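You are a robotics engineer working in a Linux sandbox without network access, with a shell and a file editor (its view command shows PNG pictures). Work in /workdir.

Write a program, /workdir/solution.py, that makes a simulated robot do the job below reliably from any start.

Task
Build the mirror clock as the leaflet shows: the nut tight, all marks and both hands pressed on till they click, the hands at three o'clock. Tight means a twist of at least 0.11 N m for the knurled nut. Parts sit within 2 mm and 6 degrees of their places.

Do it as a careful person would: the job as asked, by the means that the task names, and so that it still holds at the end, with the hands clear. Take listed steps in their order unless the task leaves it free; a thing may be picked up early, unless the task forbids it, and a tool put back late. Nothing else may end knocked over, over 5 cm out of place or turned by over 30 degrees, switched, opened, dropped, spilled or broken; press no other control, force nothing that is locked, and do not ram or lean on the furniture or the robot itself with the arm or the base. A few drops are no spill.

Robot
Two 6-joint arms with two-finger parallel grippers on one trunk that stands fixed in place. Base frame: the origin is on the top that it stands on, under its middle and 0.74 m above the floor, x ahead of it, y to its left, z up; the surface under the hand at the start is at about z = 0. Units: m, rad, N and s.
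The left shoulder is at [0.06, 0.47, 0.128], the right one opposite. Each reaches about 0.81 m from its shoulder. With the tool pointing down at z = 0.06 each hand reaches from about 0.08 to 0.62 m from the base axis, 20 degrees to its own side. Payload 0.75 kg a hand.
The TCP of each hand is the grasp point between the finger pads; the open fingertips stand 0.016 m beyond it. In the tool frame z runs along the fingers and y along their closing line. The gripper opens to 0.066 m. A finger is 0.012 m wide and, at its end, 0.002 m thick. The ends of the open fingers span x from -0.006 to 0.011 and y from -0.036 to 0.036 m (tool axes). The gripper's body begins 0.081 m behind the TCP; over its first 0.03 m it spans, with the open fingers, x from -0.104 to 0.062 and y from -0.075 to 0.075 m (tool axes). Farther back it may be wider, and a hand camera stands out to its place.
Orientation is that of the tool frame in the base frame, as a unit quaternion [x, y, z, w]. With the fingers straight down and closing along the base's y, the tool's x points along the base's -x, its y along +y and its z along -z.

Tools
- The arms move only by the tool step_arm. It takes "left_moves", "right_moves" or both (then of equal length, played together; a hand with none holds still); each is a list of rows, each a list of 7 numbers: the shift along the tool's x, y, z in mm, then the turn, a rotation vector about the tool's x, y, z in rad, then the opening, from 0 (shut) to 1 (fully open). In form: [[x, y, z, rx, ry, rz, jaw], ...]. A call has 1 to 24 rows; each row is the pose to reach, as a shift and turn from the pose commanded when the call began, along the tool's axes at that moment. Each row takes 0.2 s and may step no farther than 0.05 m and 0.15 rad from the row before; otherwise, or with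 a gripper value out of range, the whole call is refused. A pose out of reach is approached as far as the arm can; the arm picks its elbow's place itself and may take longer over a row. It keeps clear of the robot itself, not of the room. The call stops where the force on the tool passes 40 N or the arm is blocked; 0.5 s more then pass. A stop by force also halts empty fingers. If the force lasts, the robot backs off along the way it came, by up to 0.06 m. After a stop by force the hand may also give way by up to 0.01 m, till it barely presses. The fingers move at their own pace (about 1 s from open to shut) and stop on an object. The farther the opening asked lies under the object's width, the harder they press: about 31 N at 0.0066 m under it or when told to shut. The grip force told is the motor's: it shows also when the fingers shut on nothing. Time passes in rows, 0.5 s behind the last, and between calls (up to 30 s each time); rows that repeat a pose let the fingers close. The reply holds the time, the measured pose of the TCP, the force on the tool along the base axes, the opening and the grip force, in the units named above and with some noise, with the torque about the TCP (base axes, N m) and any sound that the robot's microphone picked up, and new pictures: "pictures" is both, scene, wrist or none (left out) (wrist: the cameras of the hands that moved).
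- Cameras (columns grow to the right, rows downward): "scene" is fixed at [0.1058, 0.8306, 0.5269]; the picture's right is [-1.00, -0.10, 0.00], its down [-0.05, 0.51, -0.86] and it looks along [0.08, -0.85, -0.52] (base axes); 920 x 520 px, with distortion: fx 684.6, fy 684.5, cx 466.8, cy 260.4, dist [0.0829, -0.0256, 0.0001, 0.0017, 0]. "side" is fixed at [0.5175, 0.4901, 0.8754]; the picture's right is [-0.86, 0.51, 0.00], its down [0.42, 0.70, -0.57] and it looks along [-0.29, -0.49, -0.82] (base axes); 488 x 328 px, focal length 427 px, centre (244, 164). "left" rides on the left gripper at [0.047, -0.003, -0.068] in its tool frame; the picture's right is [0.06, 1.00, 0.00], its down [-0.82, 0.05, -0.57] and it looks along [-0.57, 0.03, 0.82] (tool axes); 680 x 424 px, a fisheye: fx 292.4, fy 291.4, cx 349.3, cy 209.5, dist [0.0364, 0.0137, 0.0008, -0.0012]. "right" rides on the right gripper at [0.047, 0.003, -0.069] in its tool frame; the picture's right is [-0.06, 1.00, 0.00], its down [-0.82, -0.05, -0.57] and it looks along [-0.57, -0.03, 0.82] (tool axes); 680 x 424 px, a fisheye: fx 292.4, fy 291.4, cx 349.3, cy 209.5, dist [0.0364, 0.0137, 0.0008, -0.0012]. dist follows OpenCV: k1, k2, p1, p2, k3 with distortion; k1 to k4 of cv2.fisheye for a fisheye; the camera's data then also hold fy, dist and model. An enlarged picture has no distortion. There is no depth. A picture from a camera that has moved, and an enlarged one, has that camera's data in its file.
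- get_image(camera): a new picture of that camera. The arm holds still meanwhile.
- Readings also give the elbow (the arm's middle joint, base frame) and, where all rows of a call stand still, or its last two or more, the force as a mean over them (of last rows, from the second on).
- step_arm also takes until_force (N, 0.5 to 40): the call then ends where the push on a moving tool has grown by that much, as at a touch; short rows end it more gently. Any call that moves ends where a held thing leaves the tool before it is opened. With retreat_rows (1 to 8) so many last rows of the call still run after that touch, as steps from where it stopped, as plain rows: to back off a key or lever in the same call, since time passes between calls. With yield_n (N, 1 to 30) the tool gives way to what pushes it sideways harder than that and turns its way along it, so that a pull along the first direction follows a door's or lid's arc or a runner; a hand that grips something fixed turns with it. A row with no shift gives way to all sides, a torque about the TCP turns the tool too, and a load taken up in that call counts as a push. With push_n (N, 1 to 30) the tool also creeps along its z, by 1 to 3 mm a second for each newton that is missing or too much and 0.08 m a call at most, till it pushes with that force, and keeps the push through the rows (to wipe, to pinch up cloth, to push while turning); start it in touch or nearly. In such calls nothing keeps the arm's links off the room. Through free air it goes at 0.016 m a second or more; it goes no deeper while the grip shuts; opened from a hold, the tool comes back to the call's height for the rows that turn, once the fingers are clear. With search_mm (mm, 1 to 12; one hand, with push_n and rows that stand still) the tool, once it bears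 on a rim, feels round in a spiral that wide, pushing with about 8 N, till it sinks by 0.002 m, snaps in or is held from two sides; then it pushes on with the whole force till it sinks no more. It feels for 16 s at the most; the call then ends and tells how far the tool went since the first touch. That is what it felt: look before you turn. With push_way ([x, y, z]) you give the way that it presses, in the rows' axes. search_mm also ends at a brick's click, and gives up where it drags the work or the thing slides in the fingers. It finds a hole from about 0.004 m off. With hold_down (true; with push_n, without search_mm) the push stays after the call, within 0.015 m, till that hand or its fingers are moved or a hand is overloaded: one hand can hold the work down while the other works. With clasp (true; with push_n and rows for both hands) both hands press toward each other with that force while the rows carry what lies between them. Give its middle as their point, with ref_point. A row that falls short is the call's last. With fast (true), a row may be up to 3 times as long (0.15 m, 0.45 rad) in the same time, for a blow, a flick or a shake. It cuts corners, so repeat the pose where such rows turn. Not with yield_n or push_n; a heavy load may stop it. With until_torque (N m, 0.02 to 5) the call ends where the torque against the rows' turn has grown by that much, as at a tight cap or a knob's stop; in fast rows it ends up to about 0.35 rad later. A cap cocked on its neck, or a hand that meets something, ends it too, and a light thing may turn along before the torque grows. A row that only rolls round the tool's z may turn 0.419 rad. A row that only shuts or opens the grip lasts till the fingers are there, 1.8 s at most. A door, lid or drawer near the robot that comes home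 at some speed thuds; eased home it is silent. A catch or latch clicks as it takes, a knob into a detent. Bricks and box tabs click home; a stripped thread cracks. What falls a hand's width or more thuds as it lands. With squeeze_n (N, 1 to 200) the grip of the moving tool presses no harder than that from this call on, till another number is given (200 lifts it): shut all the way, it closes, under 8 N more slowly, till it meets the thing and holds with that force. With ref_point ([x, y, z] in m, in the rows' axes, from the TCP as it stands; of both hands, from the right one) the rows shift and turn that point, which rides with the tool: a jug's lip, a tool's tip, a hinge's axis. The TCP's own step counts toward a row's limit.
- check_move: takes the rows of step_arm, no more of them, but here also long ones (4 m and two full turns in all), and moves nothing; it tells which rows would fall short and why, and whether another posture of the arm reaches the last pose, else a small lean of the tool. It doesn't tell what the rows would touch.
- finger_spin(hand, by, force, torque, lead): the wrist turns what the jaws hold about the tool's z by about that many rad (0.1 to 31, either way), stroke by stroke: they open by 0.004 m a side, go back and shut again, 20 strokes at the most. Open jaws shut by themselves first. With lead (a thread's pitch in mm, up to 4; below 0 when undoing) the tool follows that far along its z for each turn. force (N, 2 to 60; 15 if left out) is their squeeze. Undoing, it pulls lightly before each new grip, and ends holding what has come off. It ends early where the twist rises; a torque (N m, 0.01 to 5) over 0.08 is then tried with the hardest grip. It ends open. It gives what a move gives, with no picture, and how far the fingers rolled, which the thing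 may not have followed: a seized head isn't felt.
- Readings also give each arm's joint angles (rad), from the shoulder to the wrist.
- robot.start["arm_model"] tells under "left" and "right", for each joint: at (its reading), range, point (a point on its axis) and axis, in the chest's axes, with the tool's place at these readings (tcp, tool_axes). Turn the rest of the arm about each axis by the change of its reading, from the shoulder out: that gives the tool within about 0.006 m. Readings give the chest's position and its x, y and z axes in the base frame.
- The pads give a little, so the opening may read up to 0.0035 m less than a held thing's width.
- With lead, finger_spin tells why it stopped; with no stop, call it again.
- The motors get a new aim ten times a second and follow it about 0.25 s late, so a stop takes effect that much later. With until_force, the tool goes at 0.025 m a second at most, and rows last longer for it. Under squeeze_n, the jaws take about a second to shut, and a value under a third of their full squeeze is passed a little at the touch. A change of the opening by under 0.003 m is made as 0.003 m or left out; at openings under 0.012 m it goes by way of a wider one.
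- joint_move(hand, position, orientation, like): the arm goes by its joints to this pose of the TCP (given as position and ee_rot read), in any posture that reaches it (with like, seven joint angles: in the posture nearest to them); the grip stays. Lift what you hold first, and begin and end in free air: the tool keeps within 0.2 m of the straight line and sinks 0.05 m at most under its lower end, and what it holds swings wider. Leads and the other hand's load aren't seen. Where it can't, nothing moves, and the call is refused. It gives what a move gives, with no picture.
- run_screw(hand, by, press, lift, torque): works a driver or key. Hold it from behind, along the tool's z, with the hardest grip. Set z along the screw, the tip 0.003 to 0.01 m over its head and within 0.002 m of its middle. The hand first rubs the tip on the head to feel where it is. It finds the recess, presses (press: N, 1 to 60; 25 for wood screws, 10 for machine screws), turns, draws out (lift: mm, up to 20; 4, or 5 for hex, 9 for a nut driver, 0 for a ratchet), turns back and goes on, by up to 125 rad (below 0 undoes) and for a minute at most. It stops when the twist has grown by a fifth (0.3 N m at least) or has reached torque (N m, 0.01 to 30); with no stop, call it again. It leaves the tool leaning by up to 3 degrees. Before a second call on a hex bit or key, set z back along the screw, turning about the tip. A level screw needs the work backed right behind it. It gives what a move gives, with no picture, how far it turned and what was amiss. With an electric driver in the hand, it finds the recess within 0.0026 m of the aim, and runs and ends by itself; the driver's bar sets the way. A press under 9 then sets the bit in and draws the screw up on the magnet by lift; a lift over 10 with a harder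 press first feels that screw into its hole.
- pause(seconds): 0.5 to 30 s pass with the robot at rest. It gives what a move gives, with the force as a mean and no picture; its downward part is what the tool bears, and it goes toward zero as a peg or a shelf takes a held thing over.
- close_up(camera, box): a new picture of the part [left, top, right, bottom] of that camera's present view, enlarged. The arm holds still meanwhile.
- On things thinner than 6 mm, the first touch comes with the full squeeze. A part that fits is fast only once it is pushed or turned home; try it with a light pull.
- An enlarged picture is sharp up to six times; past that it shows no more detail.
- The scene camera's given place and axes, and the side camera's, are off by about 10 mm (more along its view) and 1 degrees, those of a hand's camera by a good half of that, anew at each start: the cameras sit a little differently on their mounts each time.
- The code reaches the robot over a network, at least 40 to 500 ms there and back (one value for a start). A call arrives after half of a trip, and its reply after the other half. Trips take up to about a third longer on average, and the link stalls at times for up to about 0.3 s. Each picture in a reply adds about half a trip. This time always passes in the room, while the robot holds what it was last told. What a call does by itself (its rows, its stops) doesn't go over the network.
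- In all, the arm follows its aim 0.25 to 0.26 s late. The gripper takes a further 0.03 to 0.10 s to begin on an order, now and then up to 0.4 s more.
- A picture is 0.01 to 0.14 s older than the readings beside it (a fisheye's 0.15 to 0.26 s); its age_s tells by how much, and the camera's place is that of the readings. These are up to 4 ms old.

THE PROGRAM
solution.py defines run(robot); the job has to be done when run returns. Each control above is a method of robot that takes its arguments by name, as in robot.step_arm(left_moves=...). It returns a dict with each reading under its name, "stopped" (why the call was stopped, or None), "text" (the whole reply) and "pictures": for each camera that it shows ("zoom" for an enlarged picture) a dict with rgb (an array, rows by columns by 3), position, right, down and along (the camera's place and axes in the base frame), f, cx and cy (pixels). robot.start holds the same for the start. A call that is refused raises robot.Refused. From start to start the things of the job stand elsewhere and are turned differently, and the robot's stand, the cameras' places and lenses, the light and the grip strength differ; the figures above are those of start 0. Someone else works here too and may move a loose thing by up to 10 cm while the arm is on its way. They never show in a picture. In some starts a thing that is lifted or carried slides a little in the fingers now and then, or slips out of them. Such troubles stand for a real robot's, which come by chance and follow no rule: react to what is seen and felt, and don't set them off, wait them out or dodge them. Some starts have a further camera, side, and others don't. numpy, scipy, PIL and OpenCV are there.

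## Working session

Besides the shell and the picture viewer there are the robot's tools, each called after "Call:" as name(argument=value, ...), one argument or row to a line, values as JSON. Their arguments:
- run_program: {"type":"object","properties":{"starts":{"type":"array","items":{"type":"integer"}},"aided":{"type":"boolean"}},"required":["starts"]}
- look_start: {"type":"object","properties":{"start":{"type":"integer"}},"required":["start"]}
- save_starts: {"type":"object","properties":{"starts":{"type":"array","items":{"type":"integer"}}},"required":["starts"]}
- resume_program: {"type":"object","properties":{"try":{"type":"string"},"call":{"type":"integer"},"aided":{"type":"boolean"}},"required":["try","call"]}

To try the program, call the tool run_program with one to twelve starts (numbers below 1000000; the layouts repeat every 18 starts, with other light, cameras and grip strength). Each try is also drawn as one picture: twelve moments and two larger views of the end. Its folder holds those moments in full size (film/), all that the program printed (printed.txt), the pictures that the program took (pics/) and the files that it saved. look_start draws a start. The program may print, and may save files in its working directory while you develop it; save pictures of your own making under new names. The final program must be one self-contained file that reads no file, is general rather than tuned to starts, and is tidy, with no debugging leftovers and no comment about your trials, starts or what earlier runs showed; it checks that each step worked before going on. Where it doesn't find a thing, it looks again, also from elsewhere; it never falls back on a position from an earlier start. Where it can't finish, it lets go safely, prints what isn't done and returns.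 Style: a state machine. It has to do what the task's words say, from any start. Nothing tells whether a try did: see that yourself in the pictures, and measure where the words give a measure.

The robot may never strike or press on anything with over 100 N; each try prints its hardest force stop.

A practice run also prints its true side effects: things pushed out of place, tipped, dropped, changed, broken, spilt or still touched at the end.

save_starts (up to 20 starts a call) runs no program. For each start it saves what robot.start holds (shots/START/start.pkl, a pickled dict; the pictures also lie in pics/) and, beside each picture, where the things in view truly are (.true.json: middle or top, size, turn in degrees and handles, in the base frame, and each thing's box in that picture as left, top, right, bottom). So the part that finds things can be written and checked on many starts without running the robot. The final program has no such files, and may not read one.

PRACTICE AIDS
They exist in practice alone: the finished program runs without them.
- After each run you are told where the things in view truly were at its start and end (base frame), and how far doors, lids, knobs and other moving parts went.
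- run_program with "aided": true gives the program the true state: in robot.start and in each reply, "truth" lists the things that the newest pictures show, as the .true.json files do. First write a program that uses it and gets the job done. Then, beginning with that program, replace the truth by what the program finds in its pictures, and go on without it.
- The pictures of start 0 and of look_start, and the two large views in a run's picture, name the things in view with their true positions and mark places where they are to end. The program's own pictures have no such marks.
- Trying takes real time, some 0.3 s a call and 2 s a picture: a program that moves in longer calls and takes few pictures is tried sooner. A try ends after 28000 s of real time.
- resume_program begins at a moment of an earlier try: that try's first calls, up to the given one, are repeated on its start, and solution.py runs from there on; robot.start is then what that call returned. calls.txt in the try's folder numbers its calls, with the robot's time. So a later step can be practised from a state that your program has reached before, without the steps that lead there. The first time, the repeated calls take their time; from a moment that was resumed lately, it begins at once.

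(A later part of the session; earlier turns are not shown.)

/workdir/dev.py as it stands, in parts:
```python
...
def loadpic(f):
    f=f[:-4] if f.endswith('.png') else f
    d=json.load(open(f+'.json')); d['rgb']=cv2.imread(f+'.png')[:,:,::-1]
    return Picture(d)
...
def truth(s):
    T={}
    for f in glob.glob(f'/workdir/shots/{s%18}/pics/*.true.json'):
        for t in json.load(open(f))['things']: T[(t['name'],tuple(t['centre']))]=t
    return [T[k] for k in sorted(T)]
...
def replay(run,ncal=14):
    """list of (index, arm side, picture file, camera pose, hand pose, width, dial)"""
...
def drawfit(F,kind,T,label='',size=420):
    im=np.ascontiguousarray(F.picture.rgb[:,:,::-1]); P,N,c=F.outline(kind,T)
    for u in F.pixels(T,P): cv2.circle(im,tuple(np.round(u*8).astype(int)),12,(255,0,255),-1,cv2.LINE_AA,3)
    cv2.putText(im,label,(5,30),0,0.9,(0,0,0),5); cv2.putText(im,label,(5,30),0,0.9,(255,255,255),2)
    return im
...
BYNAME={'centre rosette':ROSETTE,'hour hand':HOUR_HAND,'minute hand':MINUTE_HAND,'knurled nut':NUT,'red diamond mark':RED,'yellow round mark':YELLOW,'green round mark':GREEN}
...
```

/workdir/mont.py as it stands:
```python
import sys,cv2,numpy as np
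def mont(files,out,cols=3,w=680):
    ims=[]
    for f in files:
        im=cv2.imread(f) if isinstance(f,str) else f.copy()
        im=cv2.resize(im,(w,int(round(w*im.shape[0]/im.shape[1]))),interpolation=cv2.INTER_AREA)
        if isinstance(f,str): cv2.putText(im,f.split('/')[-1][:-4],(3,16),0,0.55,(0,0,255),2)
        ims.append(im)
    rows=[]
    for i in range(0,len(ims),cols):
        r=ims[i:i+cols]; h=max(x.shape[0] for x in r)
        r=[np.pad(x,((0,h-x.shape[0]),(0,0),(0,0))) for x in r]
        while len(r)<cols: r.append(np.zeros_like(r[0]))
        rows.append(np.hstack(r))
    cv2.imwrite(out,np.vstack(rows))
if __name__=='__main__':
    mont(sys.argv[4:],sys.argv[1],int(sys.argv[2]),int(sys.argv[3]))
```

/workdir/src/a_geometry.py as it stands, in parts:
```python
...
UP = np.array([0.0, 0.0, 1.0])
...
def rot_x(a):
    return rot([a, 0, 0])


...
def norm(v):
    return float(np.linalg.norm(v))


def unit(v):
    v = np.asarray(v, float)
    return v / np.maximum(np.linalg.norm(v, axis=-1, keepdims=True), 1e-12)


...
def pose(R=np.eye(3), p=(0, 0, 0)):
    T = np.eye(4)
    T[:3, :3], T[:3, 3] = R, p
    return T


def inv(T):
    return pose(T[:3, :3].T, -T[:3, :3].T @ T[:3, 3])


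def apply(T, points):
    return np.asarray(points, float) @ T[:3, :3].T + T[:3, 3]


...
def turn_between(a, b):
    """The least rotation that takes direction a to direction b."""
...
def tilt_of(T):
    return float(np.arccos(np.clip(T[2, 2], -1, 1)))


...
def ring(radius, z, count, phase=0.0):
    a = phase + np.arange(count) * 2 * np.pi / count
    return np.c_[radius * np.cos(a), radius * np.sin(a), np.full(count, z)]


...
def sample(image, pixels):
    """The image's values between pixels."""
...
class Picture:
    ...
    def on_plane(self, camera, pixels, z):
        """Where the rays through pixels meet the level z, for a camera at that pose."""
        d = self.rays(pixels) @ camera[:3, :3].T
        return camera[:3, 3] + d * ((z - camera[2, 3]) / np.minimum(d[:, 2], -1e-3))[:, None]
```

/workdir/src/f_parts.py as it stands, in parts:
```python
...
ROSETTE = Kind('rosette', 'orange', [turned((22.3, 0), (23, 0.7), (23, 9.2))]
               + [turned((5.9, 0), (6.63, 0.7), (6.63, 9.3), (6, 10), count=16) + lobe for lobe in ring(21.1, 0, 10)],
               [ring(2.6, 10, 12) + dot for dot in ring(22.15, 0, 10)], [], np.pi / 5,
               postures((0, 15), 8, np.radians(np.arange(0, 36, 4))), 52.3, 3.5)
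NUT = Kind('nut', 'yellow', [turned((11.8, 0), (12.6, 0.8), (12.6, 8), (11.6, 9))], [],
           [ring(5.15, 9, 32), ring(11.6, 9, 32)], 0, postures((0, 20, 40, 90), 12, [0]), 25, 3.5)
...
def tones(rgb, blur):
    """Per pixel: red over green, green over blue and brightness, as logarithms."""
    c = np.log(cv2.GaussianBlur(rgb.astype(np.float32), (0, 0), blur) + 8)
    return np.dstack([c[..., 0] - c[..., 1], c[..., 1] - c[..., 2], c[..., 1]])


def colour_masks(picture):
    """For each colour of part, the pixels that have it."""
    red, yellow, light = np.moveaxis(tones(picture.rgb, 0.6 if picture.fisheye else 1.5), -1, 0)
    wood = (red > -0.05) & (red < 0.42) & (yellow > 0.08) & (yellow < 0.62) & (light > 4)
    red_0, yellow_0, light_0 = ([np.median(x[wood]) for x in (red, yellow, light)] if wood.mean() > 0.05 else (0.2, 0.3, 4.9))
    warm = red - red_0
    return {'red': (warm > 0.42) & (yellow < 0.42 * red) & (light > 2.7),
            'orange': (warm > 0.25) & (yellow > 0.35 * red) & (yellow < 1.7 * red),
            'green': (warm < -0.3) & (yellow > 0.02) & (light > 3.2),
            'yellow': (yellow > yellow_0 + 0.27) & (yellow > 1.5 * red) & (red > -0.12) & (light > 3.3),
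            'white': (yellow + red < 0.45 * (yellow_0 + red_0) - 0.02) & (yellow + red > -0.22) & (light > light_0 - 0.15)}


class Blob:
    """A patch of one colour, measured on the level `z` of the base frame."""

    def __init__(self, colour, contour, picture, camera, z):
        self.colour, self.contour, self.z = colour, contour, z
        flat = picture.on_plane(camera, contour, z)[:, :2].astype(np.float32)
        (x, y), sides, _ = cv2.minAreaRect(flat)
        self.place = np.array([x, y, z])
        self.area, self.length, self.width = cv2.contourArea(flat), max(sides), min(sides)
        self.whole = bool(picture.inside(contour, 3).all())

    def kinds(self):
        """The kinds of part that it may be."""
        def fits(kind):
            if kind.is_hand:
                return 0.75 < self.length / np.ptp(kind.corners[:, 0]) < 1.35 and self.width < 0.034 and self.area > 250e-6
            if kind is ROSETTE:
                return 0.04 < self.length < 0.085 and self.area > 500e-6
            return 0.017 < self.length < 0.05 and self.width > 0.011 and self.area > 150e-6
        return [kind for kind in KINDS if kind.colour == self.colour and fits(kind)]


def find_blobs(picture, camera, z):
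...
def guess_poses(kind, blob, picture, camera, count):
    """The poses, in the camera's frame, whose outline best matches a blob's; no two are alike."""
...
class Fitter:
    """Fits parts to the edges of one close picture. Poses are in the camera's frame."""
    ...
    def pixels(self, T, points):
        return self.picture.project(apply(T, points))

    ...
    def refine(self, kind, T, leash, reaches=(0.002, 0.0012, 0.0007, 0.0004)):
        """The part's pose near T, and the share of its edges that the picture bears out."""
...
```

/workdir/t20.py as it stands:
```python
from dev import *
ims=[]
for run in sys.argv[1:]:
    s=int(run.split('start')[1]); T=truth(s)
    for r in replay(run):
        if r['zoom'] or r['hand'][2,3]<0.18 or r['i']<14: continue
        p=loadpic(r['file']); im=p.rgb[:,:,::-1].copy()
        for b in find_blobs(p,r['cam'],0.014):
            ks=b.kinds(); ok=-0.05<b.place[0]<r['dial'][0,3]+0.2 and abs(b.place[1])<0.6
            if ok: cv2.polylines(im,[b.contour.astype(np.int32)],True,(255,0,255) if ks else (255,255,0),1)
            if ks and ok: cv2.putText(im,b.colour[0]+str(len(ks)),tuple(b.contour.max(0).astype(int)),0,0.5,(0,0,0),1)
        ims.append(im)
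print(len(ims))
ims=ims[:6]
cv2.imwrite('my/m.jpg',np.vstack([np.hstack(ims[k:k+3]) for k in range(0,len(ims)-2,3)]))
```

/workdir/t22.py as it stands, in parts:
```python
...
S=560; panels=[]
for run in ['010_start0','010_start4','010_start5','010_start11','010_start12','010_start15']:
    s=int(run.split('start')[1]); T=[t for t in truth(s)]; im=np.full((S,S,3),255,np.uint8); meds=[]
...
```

View /workdir/my/m.png

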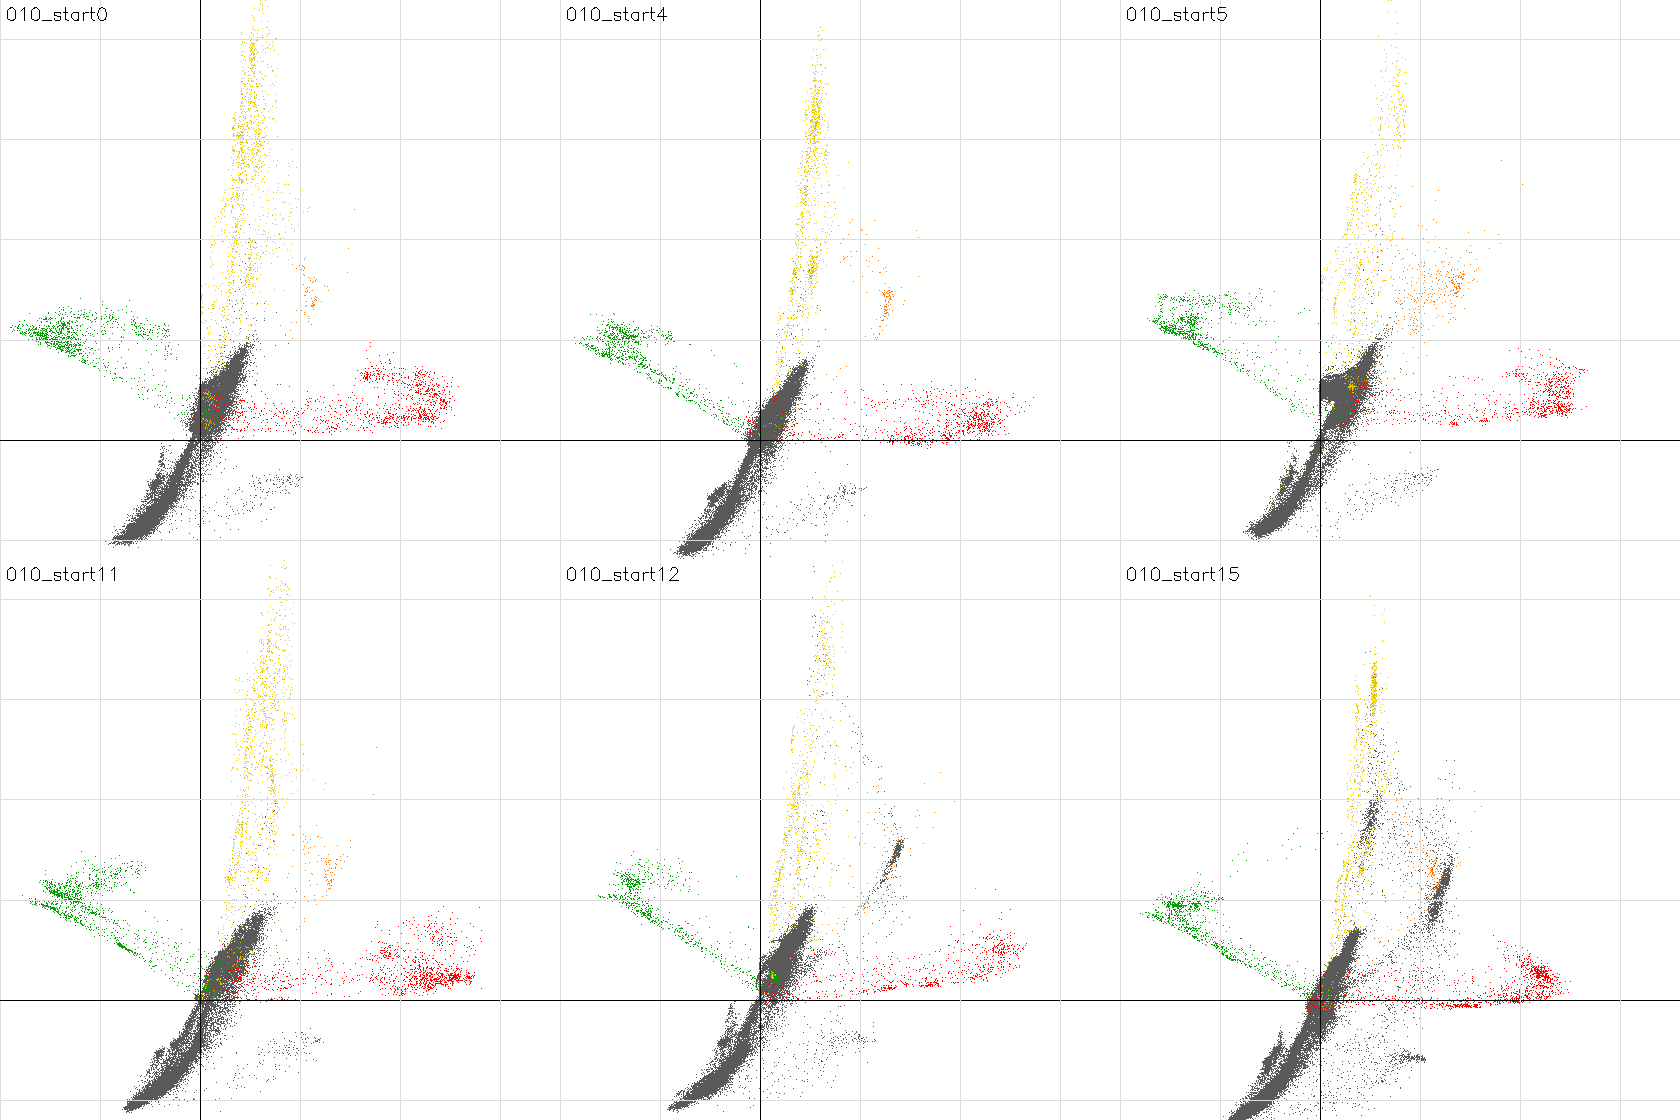

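```bash
cd /workdir && python3 - <<'E'
import re
s=open('src/f_parts.py').read()
a=s.index("    warm = red - red_0\n"); b=s.index("class Blob:")
s=s[:a]+'''    warm = red - red_0 - 0.55 * (yellow - yellow_0)
    return {'red': (warm > 0.17) & (yellow > -0.1) & (yellow < 0.12 + 0.3 * red) & (light > 2.7),
            'orange': (warm > 0.08) & (yellow > 0.2 + 0.3 * red) & (red > red_0 + 0.18) & (light > 3.3),
            'green': (warm < -0.25) & (red < red_0 - 0.2) & (yellow > 0.02) & (light > 3.2),
            'yellow': (warm < -0.06) & (yellow > yellow_0 + 0.24) & (red > -0.12) & (light > 3.3),
            'white': (yellow + red < 0.45 * (yellow_0 + red_0) - 0.02) & (yellow + red > -0.22) & (light > light_0 - 0.15)}


'''+s[b:]
open('src/f_parts.py','w').write(s)
E
cat > t23.py <<'E'
from dev import *
# list zooms with nearest truth
for run in sys.argv[1:]:
    s=int(run.split('start')[1]); T=truth(s)
    for r in replay(run):
        if not r['zoom']: continue
        p=loadpic(r['file']); c=p.on_plane(r['cam'],[[340,340]],0.014)[0]
        t=min(T,key=lambda t:norm(np.array(t['centre'])-c))
        print(run,os.path.basename(r['file'])[:3],t['name'][:8],t['tilt'],round(norm(np.array(t['centre'])-c)*1000),round(p.f[0]),end=' | ')
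    print()
E
python3 t23.py 010_start0 010_start4 010_start5 010_start11 | sed 's/010_start//g'; python3 t20.py 010_start11
```

```text
0 024 red diam 0 7 1572 | 0 032 green ro 90 5 1429 | 0 035 green ro 90 5 1479 | 0 038 green ro 90 7 1475 | 0 040 red diam 0 2 1454 | 0 043 green ro 90 5 1464 | 0 045 green ro 90 5 1491 | 0 048 green ro 90 7 1475 | 0 050 yellow r 29 4 1473 | 0 053 yellow r 29 4 1461 | 0 056 yellow r 29 5 1465 | 0 058 red diam 0 2 1468 | 
4 024 red diam 27 3 1522 | 4 027 red diam 27 3 1510 | 4 030 red diam 27 4 1525 | 4 038 red diam 0 3 1492 | 4 040 red diam 90 6 1497 | 4 043 red diam 90 5 1534 | 4 046 red diam 90 8 1498 | 
5 024 centre r 17 5 1224 | 5 027 centre r 17 5 1224 | 5 030 centre r 17 7 1219 | 5 032 red diam 0 2 1674 | 5 034 green ro 29 3 1651 | 5 037 green ro 29 3 1682 | 5 040 green ro 29 5 1592 | 
11 024 red diam 0 2 1592 | 11 027 red diam 42 3 1566 | 11 029 red diam 42 4 1580 | 11 032 red diam 42 5 1571 | 11 040 green ro 90 5 1381 | 11 042 green ro 90 5 1384 | 11 045 green ro 90 7 1346 | 11 047 red diam 0 3 1400 | 11 050 red diam 0 3 1403 | 11 052 knurled  37 5 1404 | 11 055 knurled  37 5 1387 | 11 058 knurled  37 7 1382 | 
6
```

View /workdir/my/m.jpg

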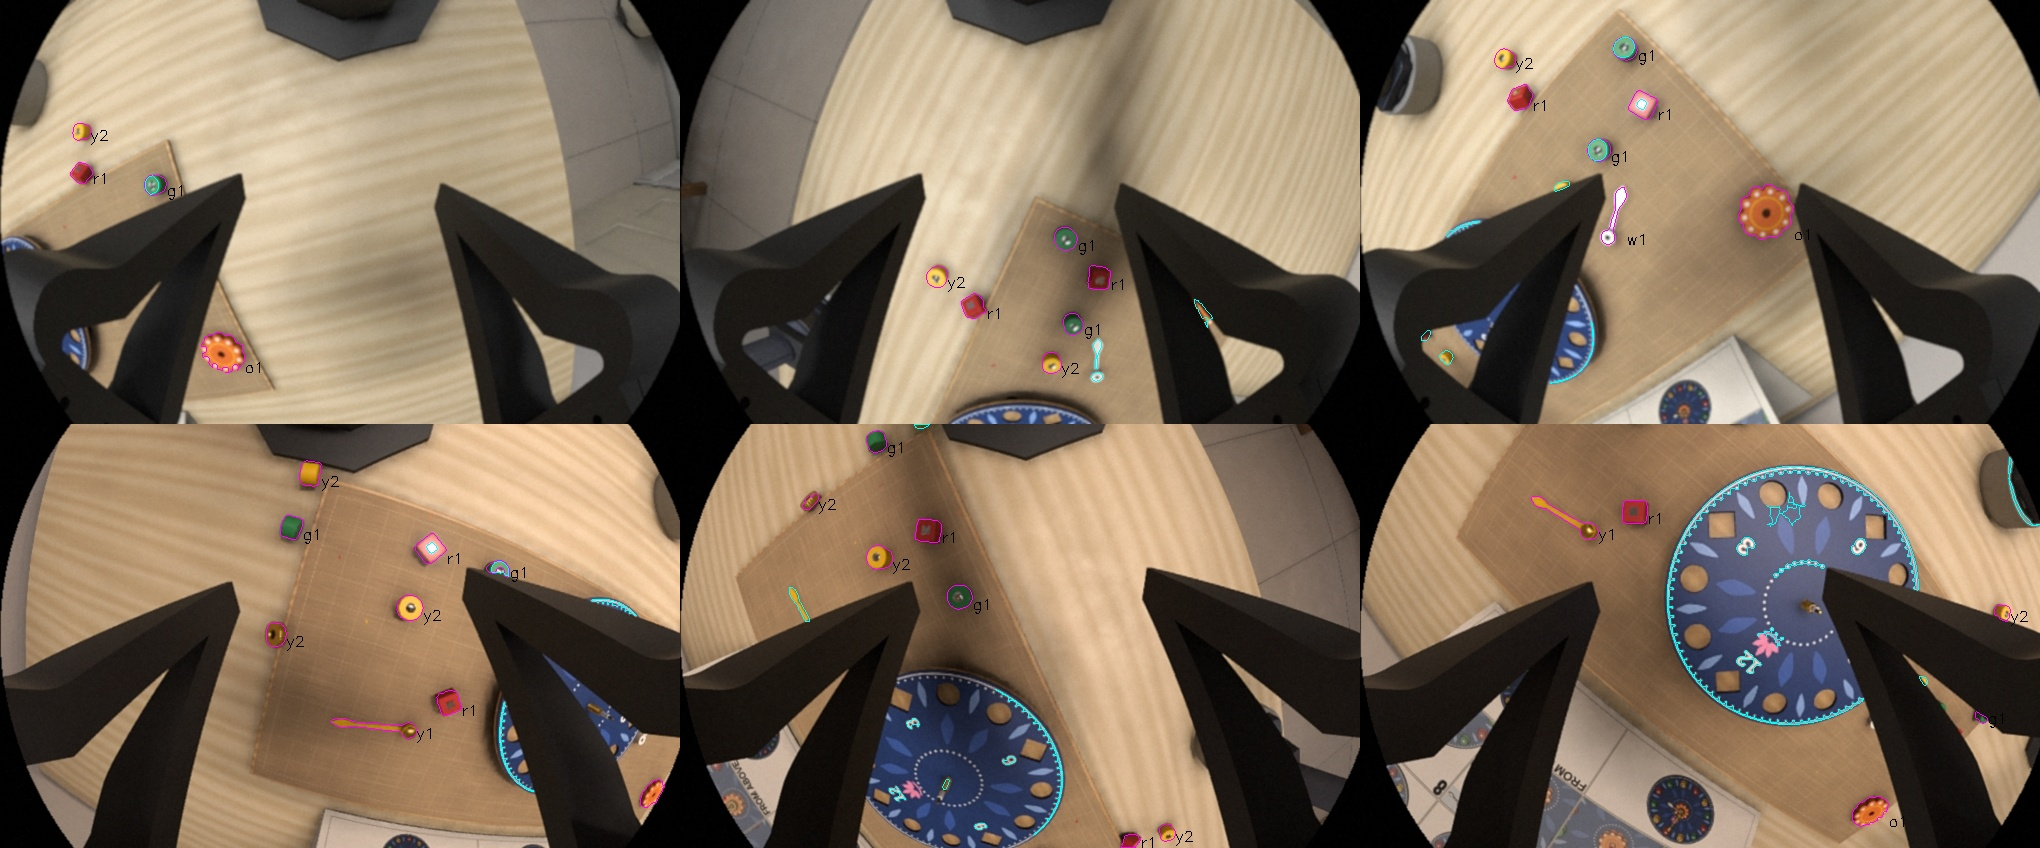

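```bash
cd /workdir && python3 - <<'E'
s=open('src/f_parts.py').read()
s=s.replace("return 0.75 < self.length / np.ptp(kind.corners[:, 0]) < 1.35 and self.width < 0.034 and self.area > 250e-6","return 0.7 < self.length / np.ptp(kind.corners[:, 0]) < 1.4 and self.width < 0.034 and self.area > 150e-6")
s+='''
    def shows_mirror(self, kind, T):
        """Whether the top of a mark at that pose has a patch in its middle that is not of the mark's colour."""
        def tint(radii):
            points = np.concatenate([ring(radius, kind.height, 16) for radius in radii])
            return sample(self.tones, self.pixels(T, points))[:, :2]
        body = np.median(tint((0.0082, 0.009)), 0)
        return np.percentile(np.linalg.norm(tint((0.001, 0.002, 0.003, 0.0036)) - body, axis=1), 70) > 0.3 * norm(body)


def flipped(kind, T):
    return T @ pose(p=kind.middle) @ pose(rot_x(np.pi)) @ pose(p=-kind.middle)


def straightened(kind, T):
    """The pose stood upright about the part's middle."""
    R = turn_between(T[:3, 2], UP) @ T[:3, :3]
    return pose(R, apply(T, kind.middle) - R @ kind.middle)


def foot_of(kind, T):
    return float(apply(T, kind.corners)[:, 2].min())


def recognise(fitter, camera, blob, levels):
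    """The kind and the pose in the base frame that explain a blob best, and how well; the part rests on one of the levels."""
    best = None, None, 0.0
    for kind in blob.kinds():
        def rests(T):
            return np.array([min(foot_of(kind, camera @ T) - levels, key=abs) / 0.001])
        guesses = guess_poses(kind, blob, fitter.picture, camera, 2 if kind.is_hand else 4)
        guesses = [T if T[:3, 2] @ T[:3, 3] < 0 or not kind.is_mark else flipped(kind, T) for T in guesses]
        for T in guesses:
            T, score = fitter.refine(kind, T, rests)
            if kind.is_mark and T[:3, 2] @ T[:3, 3] > 0:
                T = flipped(kind, T)
            if kind.is_mark and not fitter.shows_mirror(kind, T):
                T = flipped(kind, T)
            T, score = fitter.refine(kind, T, rests, (0.0007, 0.0004))
            if score > best[2]:
                best = kind, camera @ T, score
    return best
'''
open('src/f_parts.py','w').write(s)
E
cat > t24.py <<'E'
from dev import *
import time
ims=[]
for run in sys.argv[1:]:
    s=int(run.split('start')[1]); T=truth(s)
    for r in replay(run):
        if not r['zoom']: continue
        p=loadpic(r['file']); cam=r['cam']; c=p.on_plane(cam,[[340,340]],0.014)[0]
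        t=min(T,key=lambda t:norm(np.array(t['centre'])-c)); t0=time.time()
        F=Fitter(p,r['mount'],r['width']); bl=[b for b in sorted(find_blobs(p,cam,0.014),key=lambda b:norm(b.place-c)) if b.kinds() and b.colour==BYNAME[t['name']].colour]
        if not bl: print(run,r['file'][-12:],'no blob'); continue
        k,W,sc=recognise(F,cam,bl[0],np.array([0,0.008,0.036]))
        lab=f"{run[9:]}/{os.path.basename(r['file'])[:3]} {k.name[:3]} t{np.degrees(tilt_of(W)):.0f}/{t['tilt']} s{sc:.2f}"
        Tc=inv(cam)@W
        print(lab,np.round((apply(W,k.centre)-t['centre'])*1000,1),f'foot {foot_of(k,W)*1000:.1f} face {-Tc[:3,2]@unit(Tc[:3,3]):.2f} {time.time()-t0:.1f}s')
        ims.append(cv2.resize(drawfit(F,k,Tc,lab)[100:580,100:580] if k is not ROSETTE else drawfit(F,k,Tc,lab),(240,240),interpolation=cv2.INTER_AREA)); cv2.putText(ims[-1],lab,(3,14),0,0.42,(0,0,0),1)
while len(ims)%8: ims.append(ims[0]*0)
cv2.imwrite('my/m.jpg',np.vstack([np.hstack(ims[k:k+8]) for k in range(0,len(ims),8)]))
E
python3 t24.py 010_start0 010_start4 010_start5 010_start11
```

```text
0/024 red t1/0 s0.91 [-3.6  0.2  0.3] foot 0.1 face 0.93 0.3s
0/032 gre t87/90 s0.89 [-3.4 -0.9  0.5] foot 0.1 face -0.02 0.3s
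0/035 gre t90/90 s0.91 [-4.3 -1.9  2. ] foot 2.0 face 0.38 0.3s
0/038 gre t91/90 s0.91 [-3.3 -2.3  0.4] foot 0.3 face -0.49 0.3s
0/040 red t0/0 s0.88 [-3.3 -1.2  1.5] foot 9.5 face 0.94 0.3s
0/043 gre t88/90 s0.93 [-3.2 -0.8  0.7] foot 0.5 face -0.01 0.3s
0/045 gre t90/90 s0.96 [-4.  -0.8 -0.2] foot -0.2 face -0.32 0.3s
0/048 gre t91/90 s0.97 [-3.8 -1.2  0.6] foot 0.6 face 0.72 0.3s
0/050 yel t29/29 s0.97 [-3.3 -0.6  1.5] foot 1.5 face 0.91 0.6s
0/053 yel t29/29 s0.97 [-3.5 -0.4  1.1] foot 1.1 face 0.68 0.5s
0/056 yel t29/29 s0.96 [-4.4 -0.6  2. ] foot 1.9 face 0.96 0.5s
0/058 red t0/0 s0.89 [-3.3 -0.7  1.3] foot 9.3 face 0.94 0.3s
4/024 red t26/27 s0.90 [ 0.4  1.9 -0.3] foot -0.1 face 0.94 0.3s
4/027 red t27/27 s0.85 [ 1.5  2.7 -1.6] foot -1.6 face 0.71 0.3s
4/030 red t27/27 s0.80 [-0.5  3.3 -0.4] foot -0.4 face 0.94 0.3s
4/038 red t1/0 s0.86 [4.1 0.5 1.2] foot 9.0 face 0.93 0.3s
4/040 red t90/90 s0.94 [ 4.4  1.6 -0.8] foot -1.0 face 0.29 0.3s
4/043 red t91/90 s0.95 [ 3.8  1.2 -1.3] foot -1.4 face -0.23 0.3s
4/046 red t90/90 s0.90 [ 5.   0.7 -0.1] foot -0.2 face 0.74 0.3s
5/024 ros t17/17 s0.95 [-2.3  2.2  1.1] foot 0.5 face 0.92 0.2s
5/027 ros t17/17 s0.93 [-2.1  2.2  1. ] foot 0.6 face 0.79 0.2s
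5/030 ros t16/17 s0.87 [-2.7  2.6  1.4] foot 1.0 face 0.88 0.2s
5/032 red t1/0 s0.88 [-2.1  1.5  1.5] foot 9.3 face 0.94 0.3s
5/034 gre t30/29 s0.95 [-2.6  0.5  0.5] foot 0.4 face 0.94 0.3s
5/037 gre t30/29 s0.93 [-2.2  0.5  0.4] foot 0.3 face 0.94 0.3s
5/040 gre t30/29 s0.97 [-2.6  0.2 -0.9] foot -1.0 face 0.78 0.3s
11/024 red t2/0 s0.85 [-2.2  0.3  0.5] foot 8.1 face 0.92 0.3s
11/027 red t44/42 s0.91 [-1.6 -1.6 -0.8] foot -1.1 face 0.88 0.3s
11/029 red t43/42 s0.90 [-1.5  1.2 -0.5] foot -0.9 face 0.87 0.3s
11/032 red t41/42 s0.79 [-5.1 -1.9 -0.2] foot -0.6 face 0.37 0.3s
11/040 gre t89/90 s0.89 [-4.   0.7  1. ] foot 0.9 face 0.08 0.3s
11/042 gre t90/90 s0.90 [-3.3  0.4  0.8] foot 0.8 face 0.40 0.3s
11/045 gre t91/90 s0.93 [-3.1 -0.2 -0.8] foot -0.9 face -0.61 0.3s
11/047 red t1/0 s0.87 [-2.5 -0.4  0.9] foot 8.7 face 0.95 0.3s
11/050 red t1/0 s0.88 [-3.   0.1  0.6] foot 8.5 face 0.95 0.3s
11/052 nut t35/37 s0.77 [-4.3 -0.3  2.2] foot 2.7 face 0.80 0.5s
11/055 yel t21/37 s0.64 [-4.3 -4.9 10. ] foot 9.8 face 0.99 0.5s
11/058 nut t36/37 s0.98 [-4.3  1.5  2.6] foot 3.0 face 0.22 0.5s
```

View /workdir/my/m.jpg

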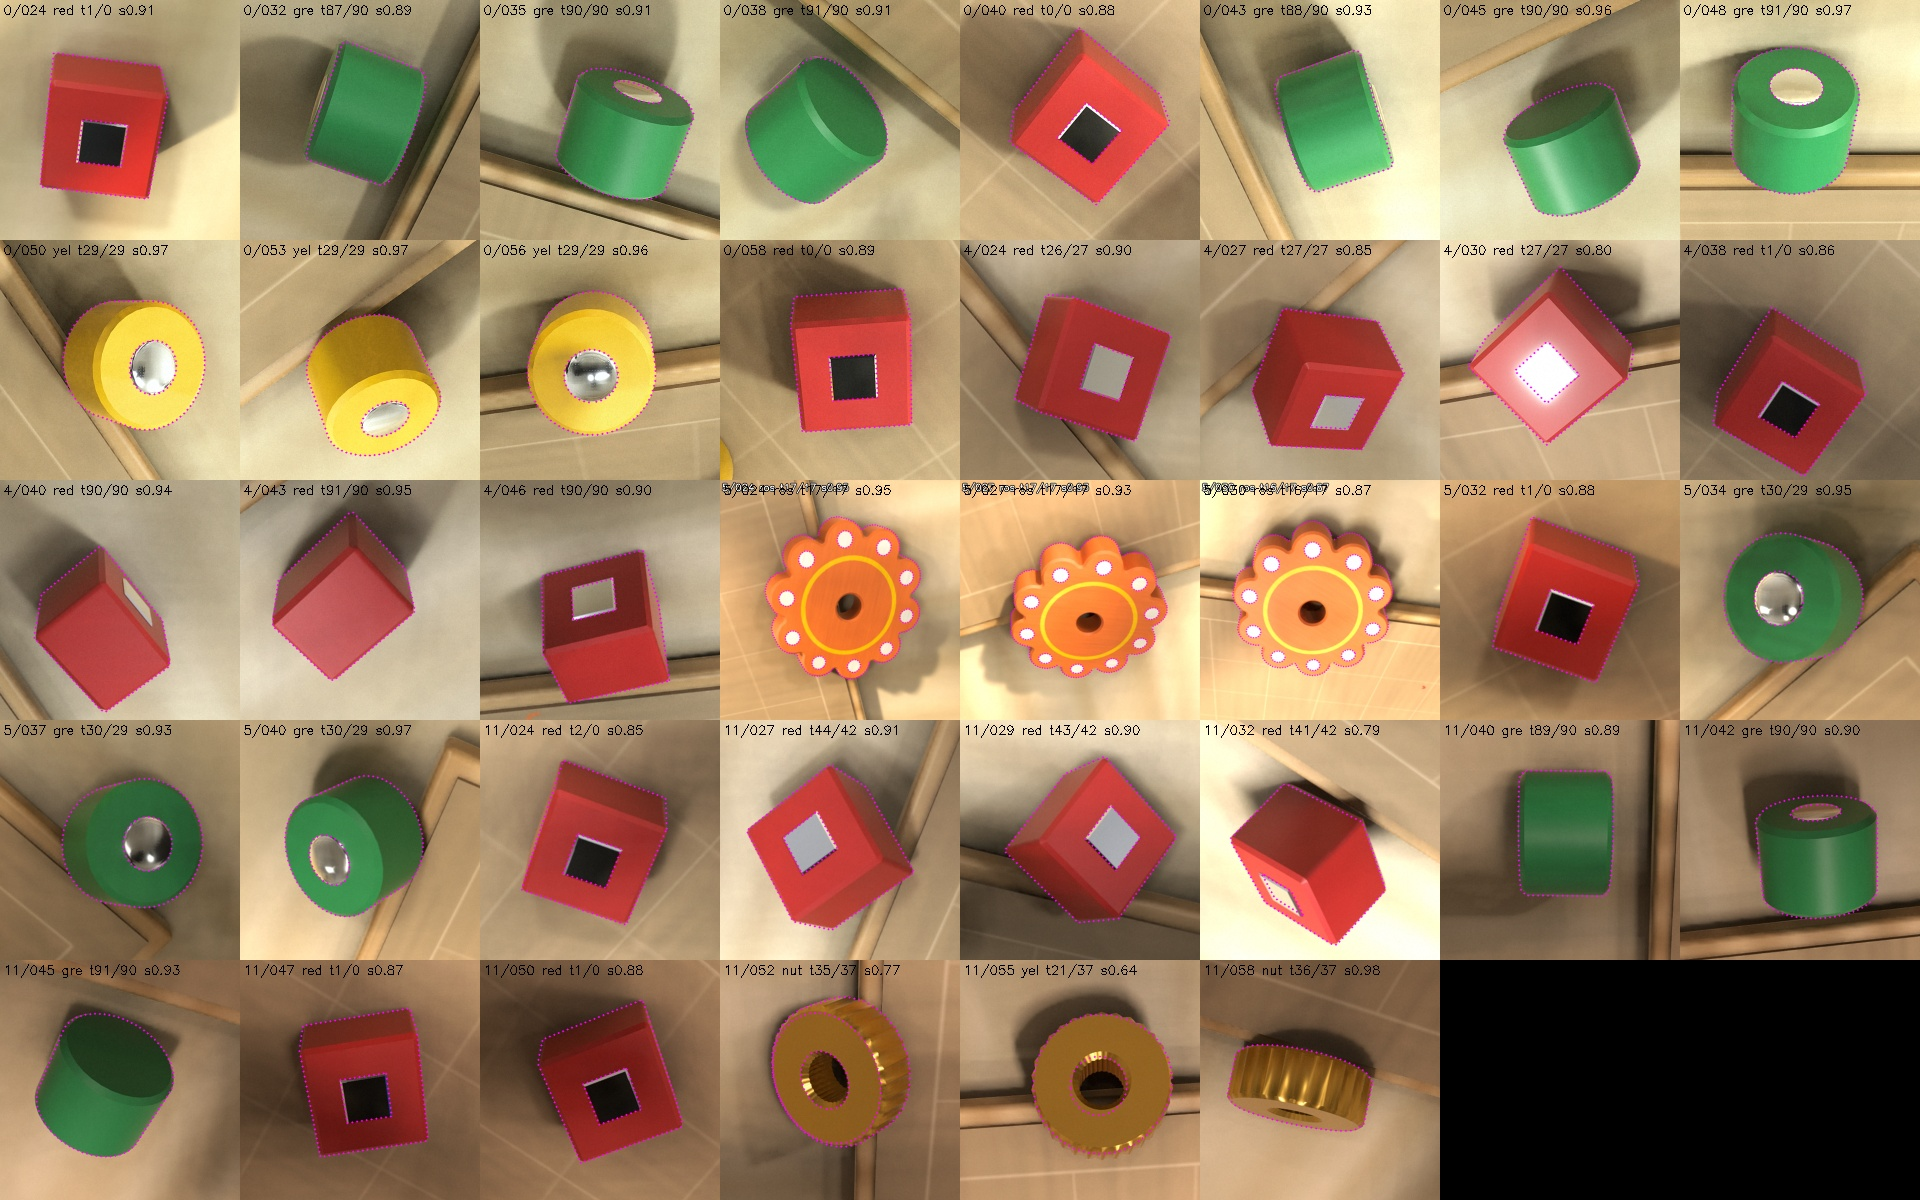

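```bash
cd /workdir && cat > t25.py <<'E'
from dev import *
for run in sys.argv[1:]:
    s=int(run.split('start')[1]); T=truth(s)
    for r in replay(run):
        if not r['zoom']: continue
        p=loadpic(r['file']); cam=r['cam']; c=p.on_plane(cam,[[340,340]],0.014)[0]
        t=min(T,key=lambda t:norm(np.array(t['centre'])-c)); K=BYNAME[t['name']]
        if norm(np.array(t['centre'])-c)>0.03 or K.colour in('red','green') or r['width']<0.06: continue
        F=Fitter(p,r['mount'],r['width']); bl=[b for b in sorted(find_blobs(p,cam,0.014),key=lambda b:norm(b.place-c)) if b.kinds() and b.colour==K.colour]
        if not bl: print(run,r['file'][-12:],K.name,'no blob',[(b.colour,round(b.length*1000),round(b.width*1000),round(b.area*1e6)) for b in find_blobs(p,cam,0.014)]); continue
        b=bl[0]; ks=b.kinds(); o=[]
        m=np.zeros(p.rgb.shape[:2],np.uint8); cv2.fillPoly(m,[b.contour.astype(np.int32)],1); tn=np.median(F.tones[m>0],0)-np.median(F.tones[m==0],0)
        for k in ks:
            b.kinds=lambda:[k]; k,W,sc=recognise(F,cam,b,np.array([0,0.008,0.036])); o.append(f'{k.name[:3]} t{np.degrees(tilt_of(W)):.0f} f{foot_of(k,W)*1000:.1f} s{sc:.2f}')
        print(run[:3],s,os.path.basename(r['file'])[:3],K.name[:6],t['tilt'],o,tn.round(2))
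E
python3 t25.py 010_start0 010_start11 009_start0 009_start12 011_start12 011_start15 2>&1 | tail -50
```

```text
010 0 050 yellow 29 ['yel t29 f1.5 s0.97', 'nut t27 f6.7 s0.47'] [0.   0.71 0.25]
010 0 053 yellow 29 ['yel t29 f1.1 s0.97', 'nut t9 f7.7 s0.52'] [ 0.11  0.85 -0.04]
010 0 056 yellow 29 ['yel t29 f1.9 s0.96', 'nut t27 f1.3 s0.55'] [0.04 0.63 0.16]
010 11 052 nut 37 ['yel t166 f8.2 s0.72', 'nut t35 f2.7 s0.77'] [ 0.17  0.68 -0.2 ]
010 11 055 nut 37 ['yel t21 f9.8 s0.64', 'nut t29 f3.0 s0.56'] [ 0.15  0.65 -0.4 ]
010 11 058 nut 37 ['yel t149 f0.2 s0.41', 'nut t36 f3.0 s0.98'] [ 0.17  0.67 -0.25]
009 0 021 rosett 0 ['ros t0 f9.6 s0.97'] [ 0.35  0.34 -0.12]
009 0 023 rosett 0 ['ros t0 f9.5 s0.96'] [ 0.26  0.25 -0.06]
009 0 026 rosett 0 ['ros t9 f1.6 s0.30'] [ 0.43  0.34 -0.44]
009 0 028 hour h 0 ['hou t2 f10.2 s0.87'] [-0.16 -0.27  0.4 ]
009 0 031 hour h 0 ['hou t2 f9.8 s0.90'] [-0.15 -0.29  0.41]
009 0 034 hour h 0 ['hou t7 f6.6 s0.57'] [-0.13 -0.28  0.36]
009 0 183 nut 0 ['yel t26 f11.4 s0.64', 'nut t37 f1.9 s0.56'] [ 0.15  0.68 -0.43]
009 0 185 nut 0 ['yel t116 f-0.8 s0.64', 'nut t18 f3.5 s0.51'] [0.07 0.52 0.2 ]
009 0 187 nut 0 ['yel t167 f-0.7 s0.66', 'nut t1 f10.7 s0.81'] [ 0.13  0.62 -0.14]
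009 0 190 minute 0 ['min t1 f9.2 s0.93'] [0.05 1.02 0.22]
009 0 192 minute 0 ['min t1 f9.2 s0.91'] [0.02 0.54 0.32]
009 0 194 minute 0 ['min t2 f8.8 s0.94'] [0.09 1.09 0.06]
009 12 020 rosett 0 ['ros t0 f9.5 s0.97'] [ 0.42  0.39 -0.2 ]
009 12 023 rosett 0 ['ros t0 f8.9 s0.96'] [ 0.37  0.32 -0.08]
009 12 026 rosett 0 ['ros t0 f9.1 s0.96'] [ 0.33  0.22 -0.31]
009 12 028 hour h 0 ['hou t2 f8.5 s0.89'] [-0.15 -0.22  0.39]
009 12 031 hour h 0 ['hou t2 f7.8 s0.83'] [-0.16 -0.24  0.37]
009 12 034 hour h 0 ['hou t10 f8.0 s0.47'] [-0.16 -0.27  0.34]
009 12 213 nut 0 ['yel t25 f11.5 s0.62', 'nut t38 f1.5 s0.58'] [ 0.17  0.7  -0.51]
009 12 216 nut 0 ['yel t25 f2.6 s0.54', 'nut t31 f1.2 s0.53'] [0.07 0.52 0.2 ]
009 12 218 nut 0 ['yel t168 f-1.8 s0.64', 'nut t1 f10.7 s0.80'] [ 0.15  0.63 -0.25]
009 12 220 minute 0 ['min t1 f9.9 s0.92'] [ 0.1   0.95 -0.03]
009 12 222 minute 0 ['min t1 f11.0 s0.96'] [ 0.08  0.65 -0.  ]
009 12 225 minute 0 ['min t1 f9.3 s0.88'] [0.09 1.31 0.15]
011 12 019 rosett 0 ['ros t0 f9.3 s0.97'] [ 0.43  0.39 -0.23]
011 12 048 nut 0 ['yel t26 f11.2 s0.62', 'nut t9 f8.9 s0.59'] [ 0.18  0.71 -0.54]
011 12 171 hour h 0 ['hou t1 f8.8 s0.87'] [-0.15 -0.22  0.37]
011 12 231 minute 0 ['min t1 f10.1 s0.93'] [ 0.09  0.7  -0.01]
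011 15 019 rosett 0 ['ros t0 f9.5 s0.96'] [ 0.41  0.39 -0.1 ]
011 15 047 nut 0 ['yel t27 f10.6 s0.61', 'nut t7 f8.1 s0.52'] [ 0.15  0.67 -0.51]
011 15 155 hour h 0 ['hou t3 f8.9 s0.91'] [-0.13 -0.19  0.29]
011 15 216 minute 0 ['min t1 f9.1 s0.93'] [0.08 1.06 0.02]
```

```bash
cd /workdir && cat > t26.py <<'E'
from dev import *
ims=[]
for run,ns in (('009_start0',('183','185','187')),('009_start12',('213','216','034')),('011_start15',('047',)),('010_start11',('055',)),('009_start0',('026','034'))):
    s=int(run.split('start')[1]); T=truth(s)
    for r in replay(run):
        if not r['zoom'] or os.path.basename(r['file'])[:3] not in ns: continue
        p=loadpic(r['file']); cam=r['cam']; c=p.on_plane(cam,[[340,340]],0.014)[0]
        t=min(T,key=lambda t:norm(np.array(t['centre'])-c)); K=BYNAME[t['name']]
        F=Fitter(p,r['mount'],r['width']); b=[b for b in sorted(find_blobs(p,cam,0.014),key=lambda b:norm(b.place-c)) if b.kinds() and b.colour==K.colour][0]
        b.kinds=lambda:[K]; k,W,sc=recognise(F,cam,b,np.array([0,0.008,0.036]))
        im=drawfit(F,k,inv(cam)@W); cv2.polylines(im,[b.contour.astype(np.int32)],True,(255,255,0),1)
        h=170 if K is NUT else 340
        ims.append(cv2.resize(im[340-h:340+h,340-h:340+h],(380,380),interpolation=cv2.INTER_AREA))
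cv2.imwrite('my/m.jpg',np.vstack([np.hstack(ims[k:k+5]) for k in range(0,len(ims),5)]))
E
python3 t26.py
```

```text
(no output)
```

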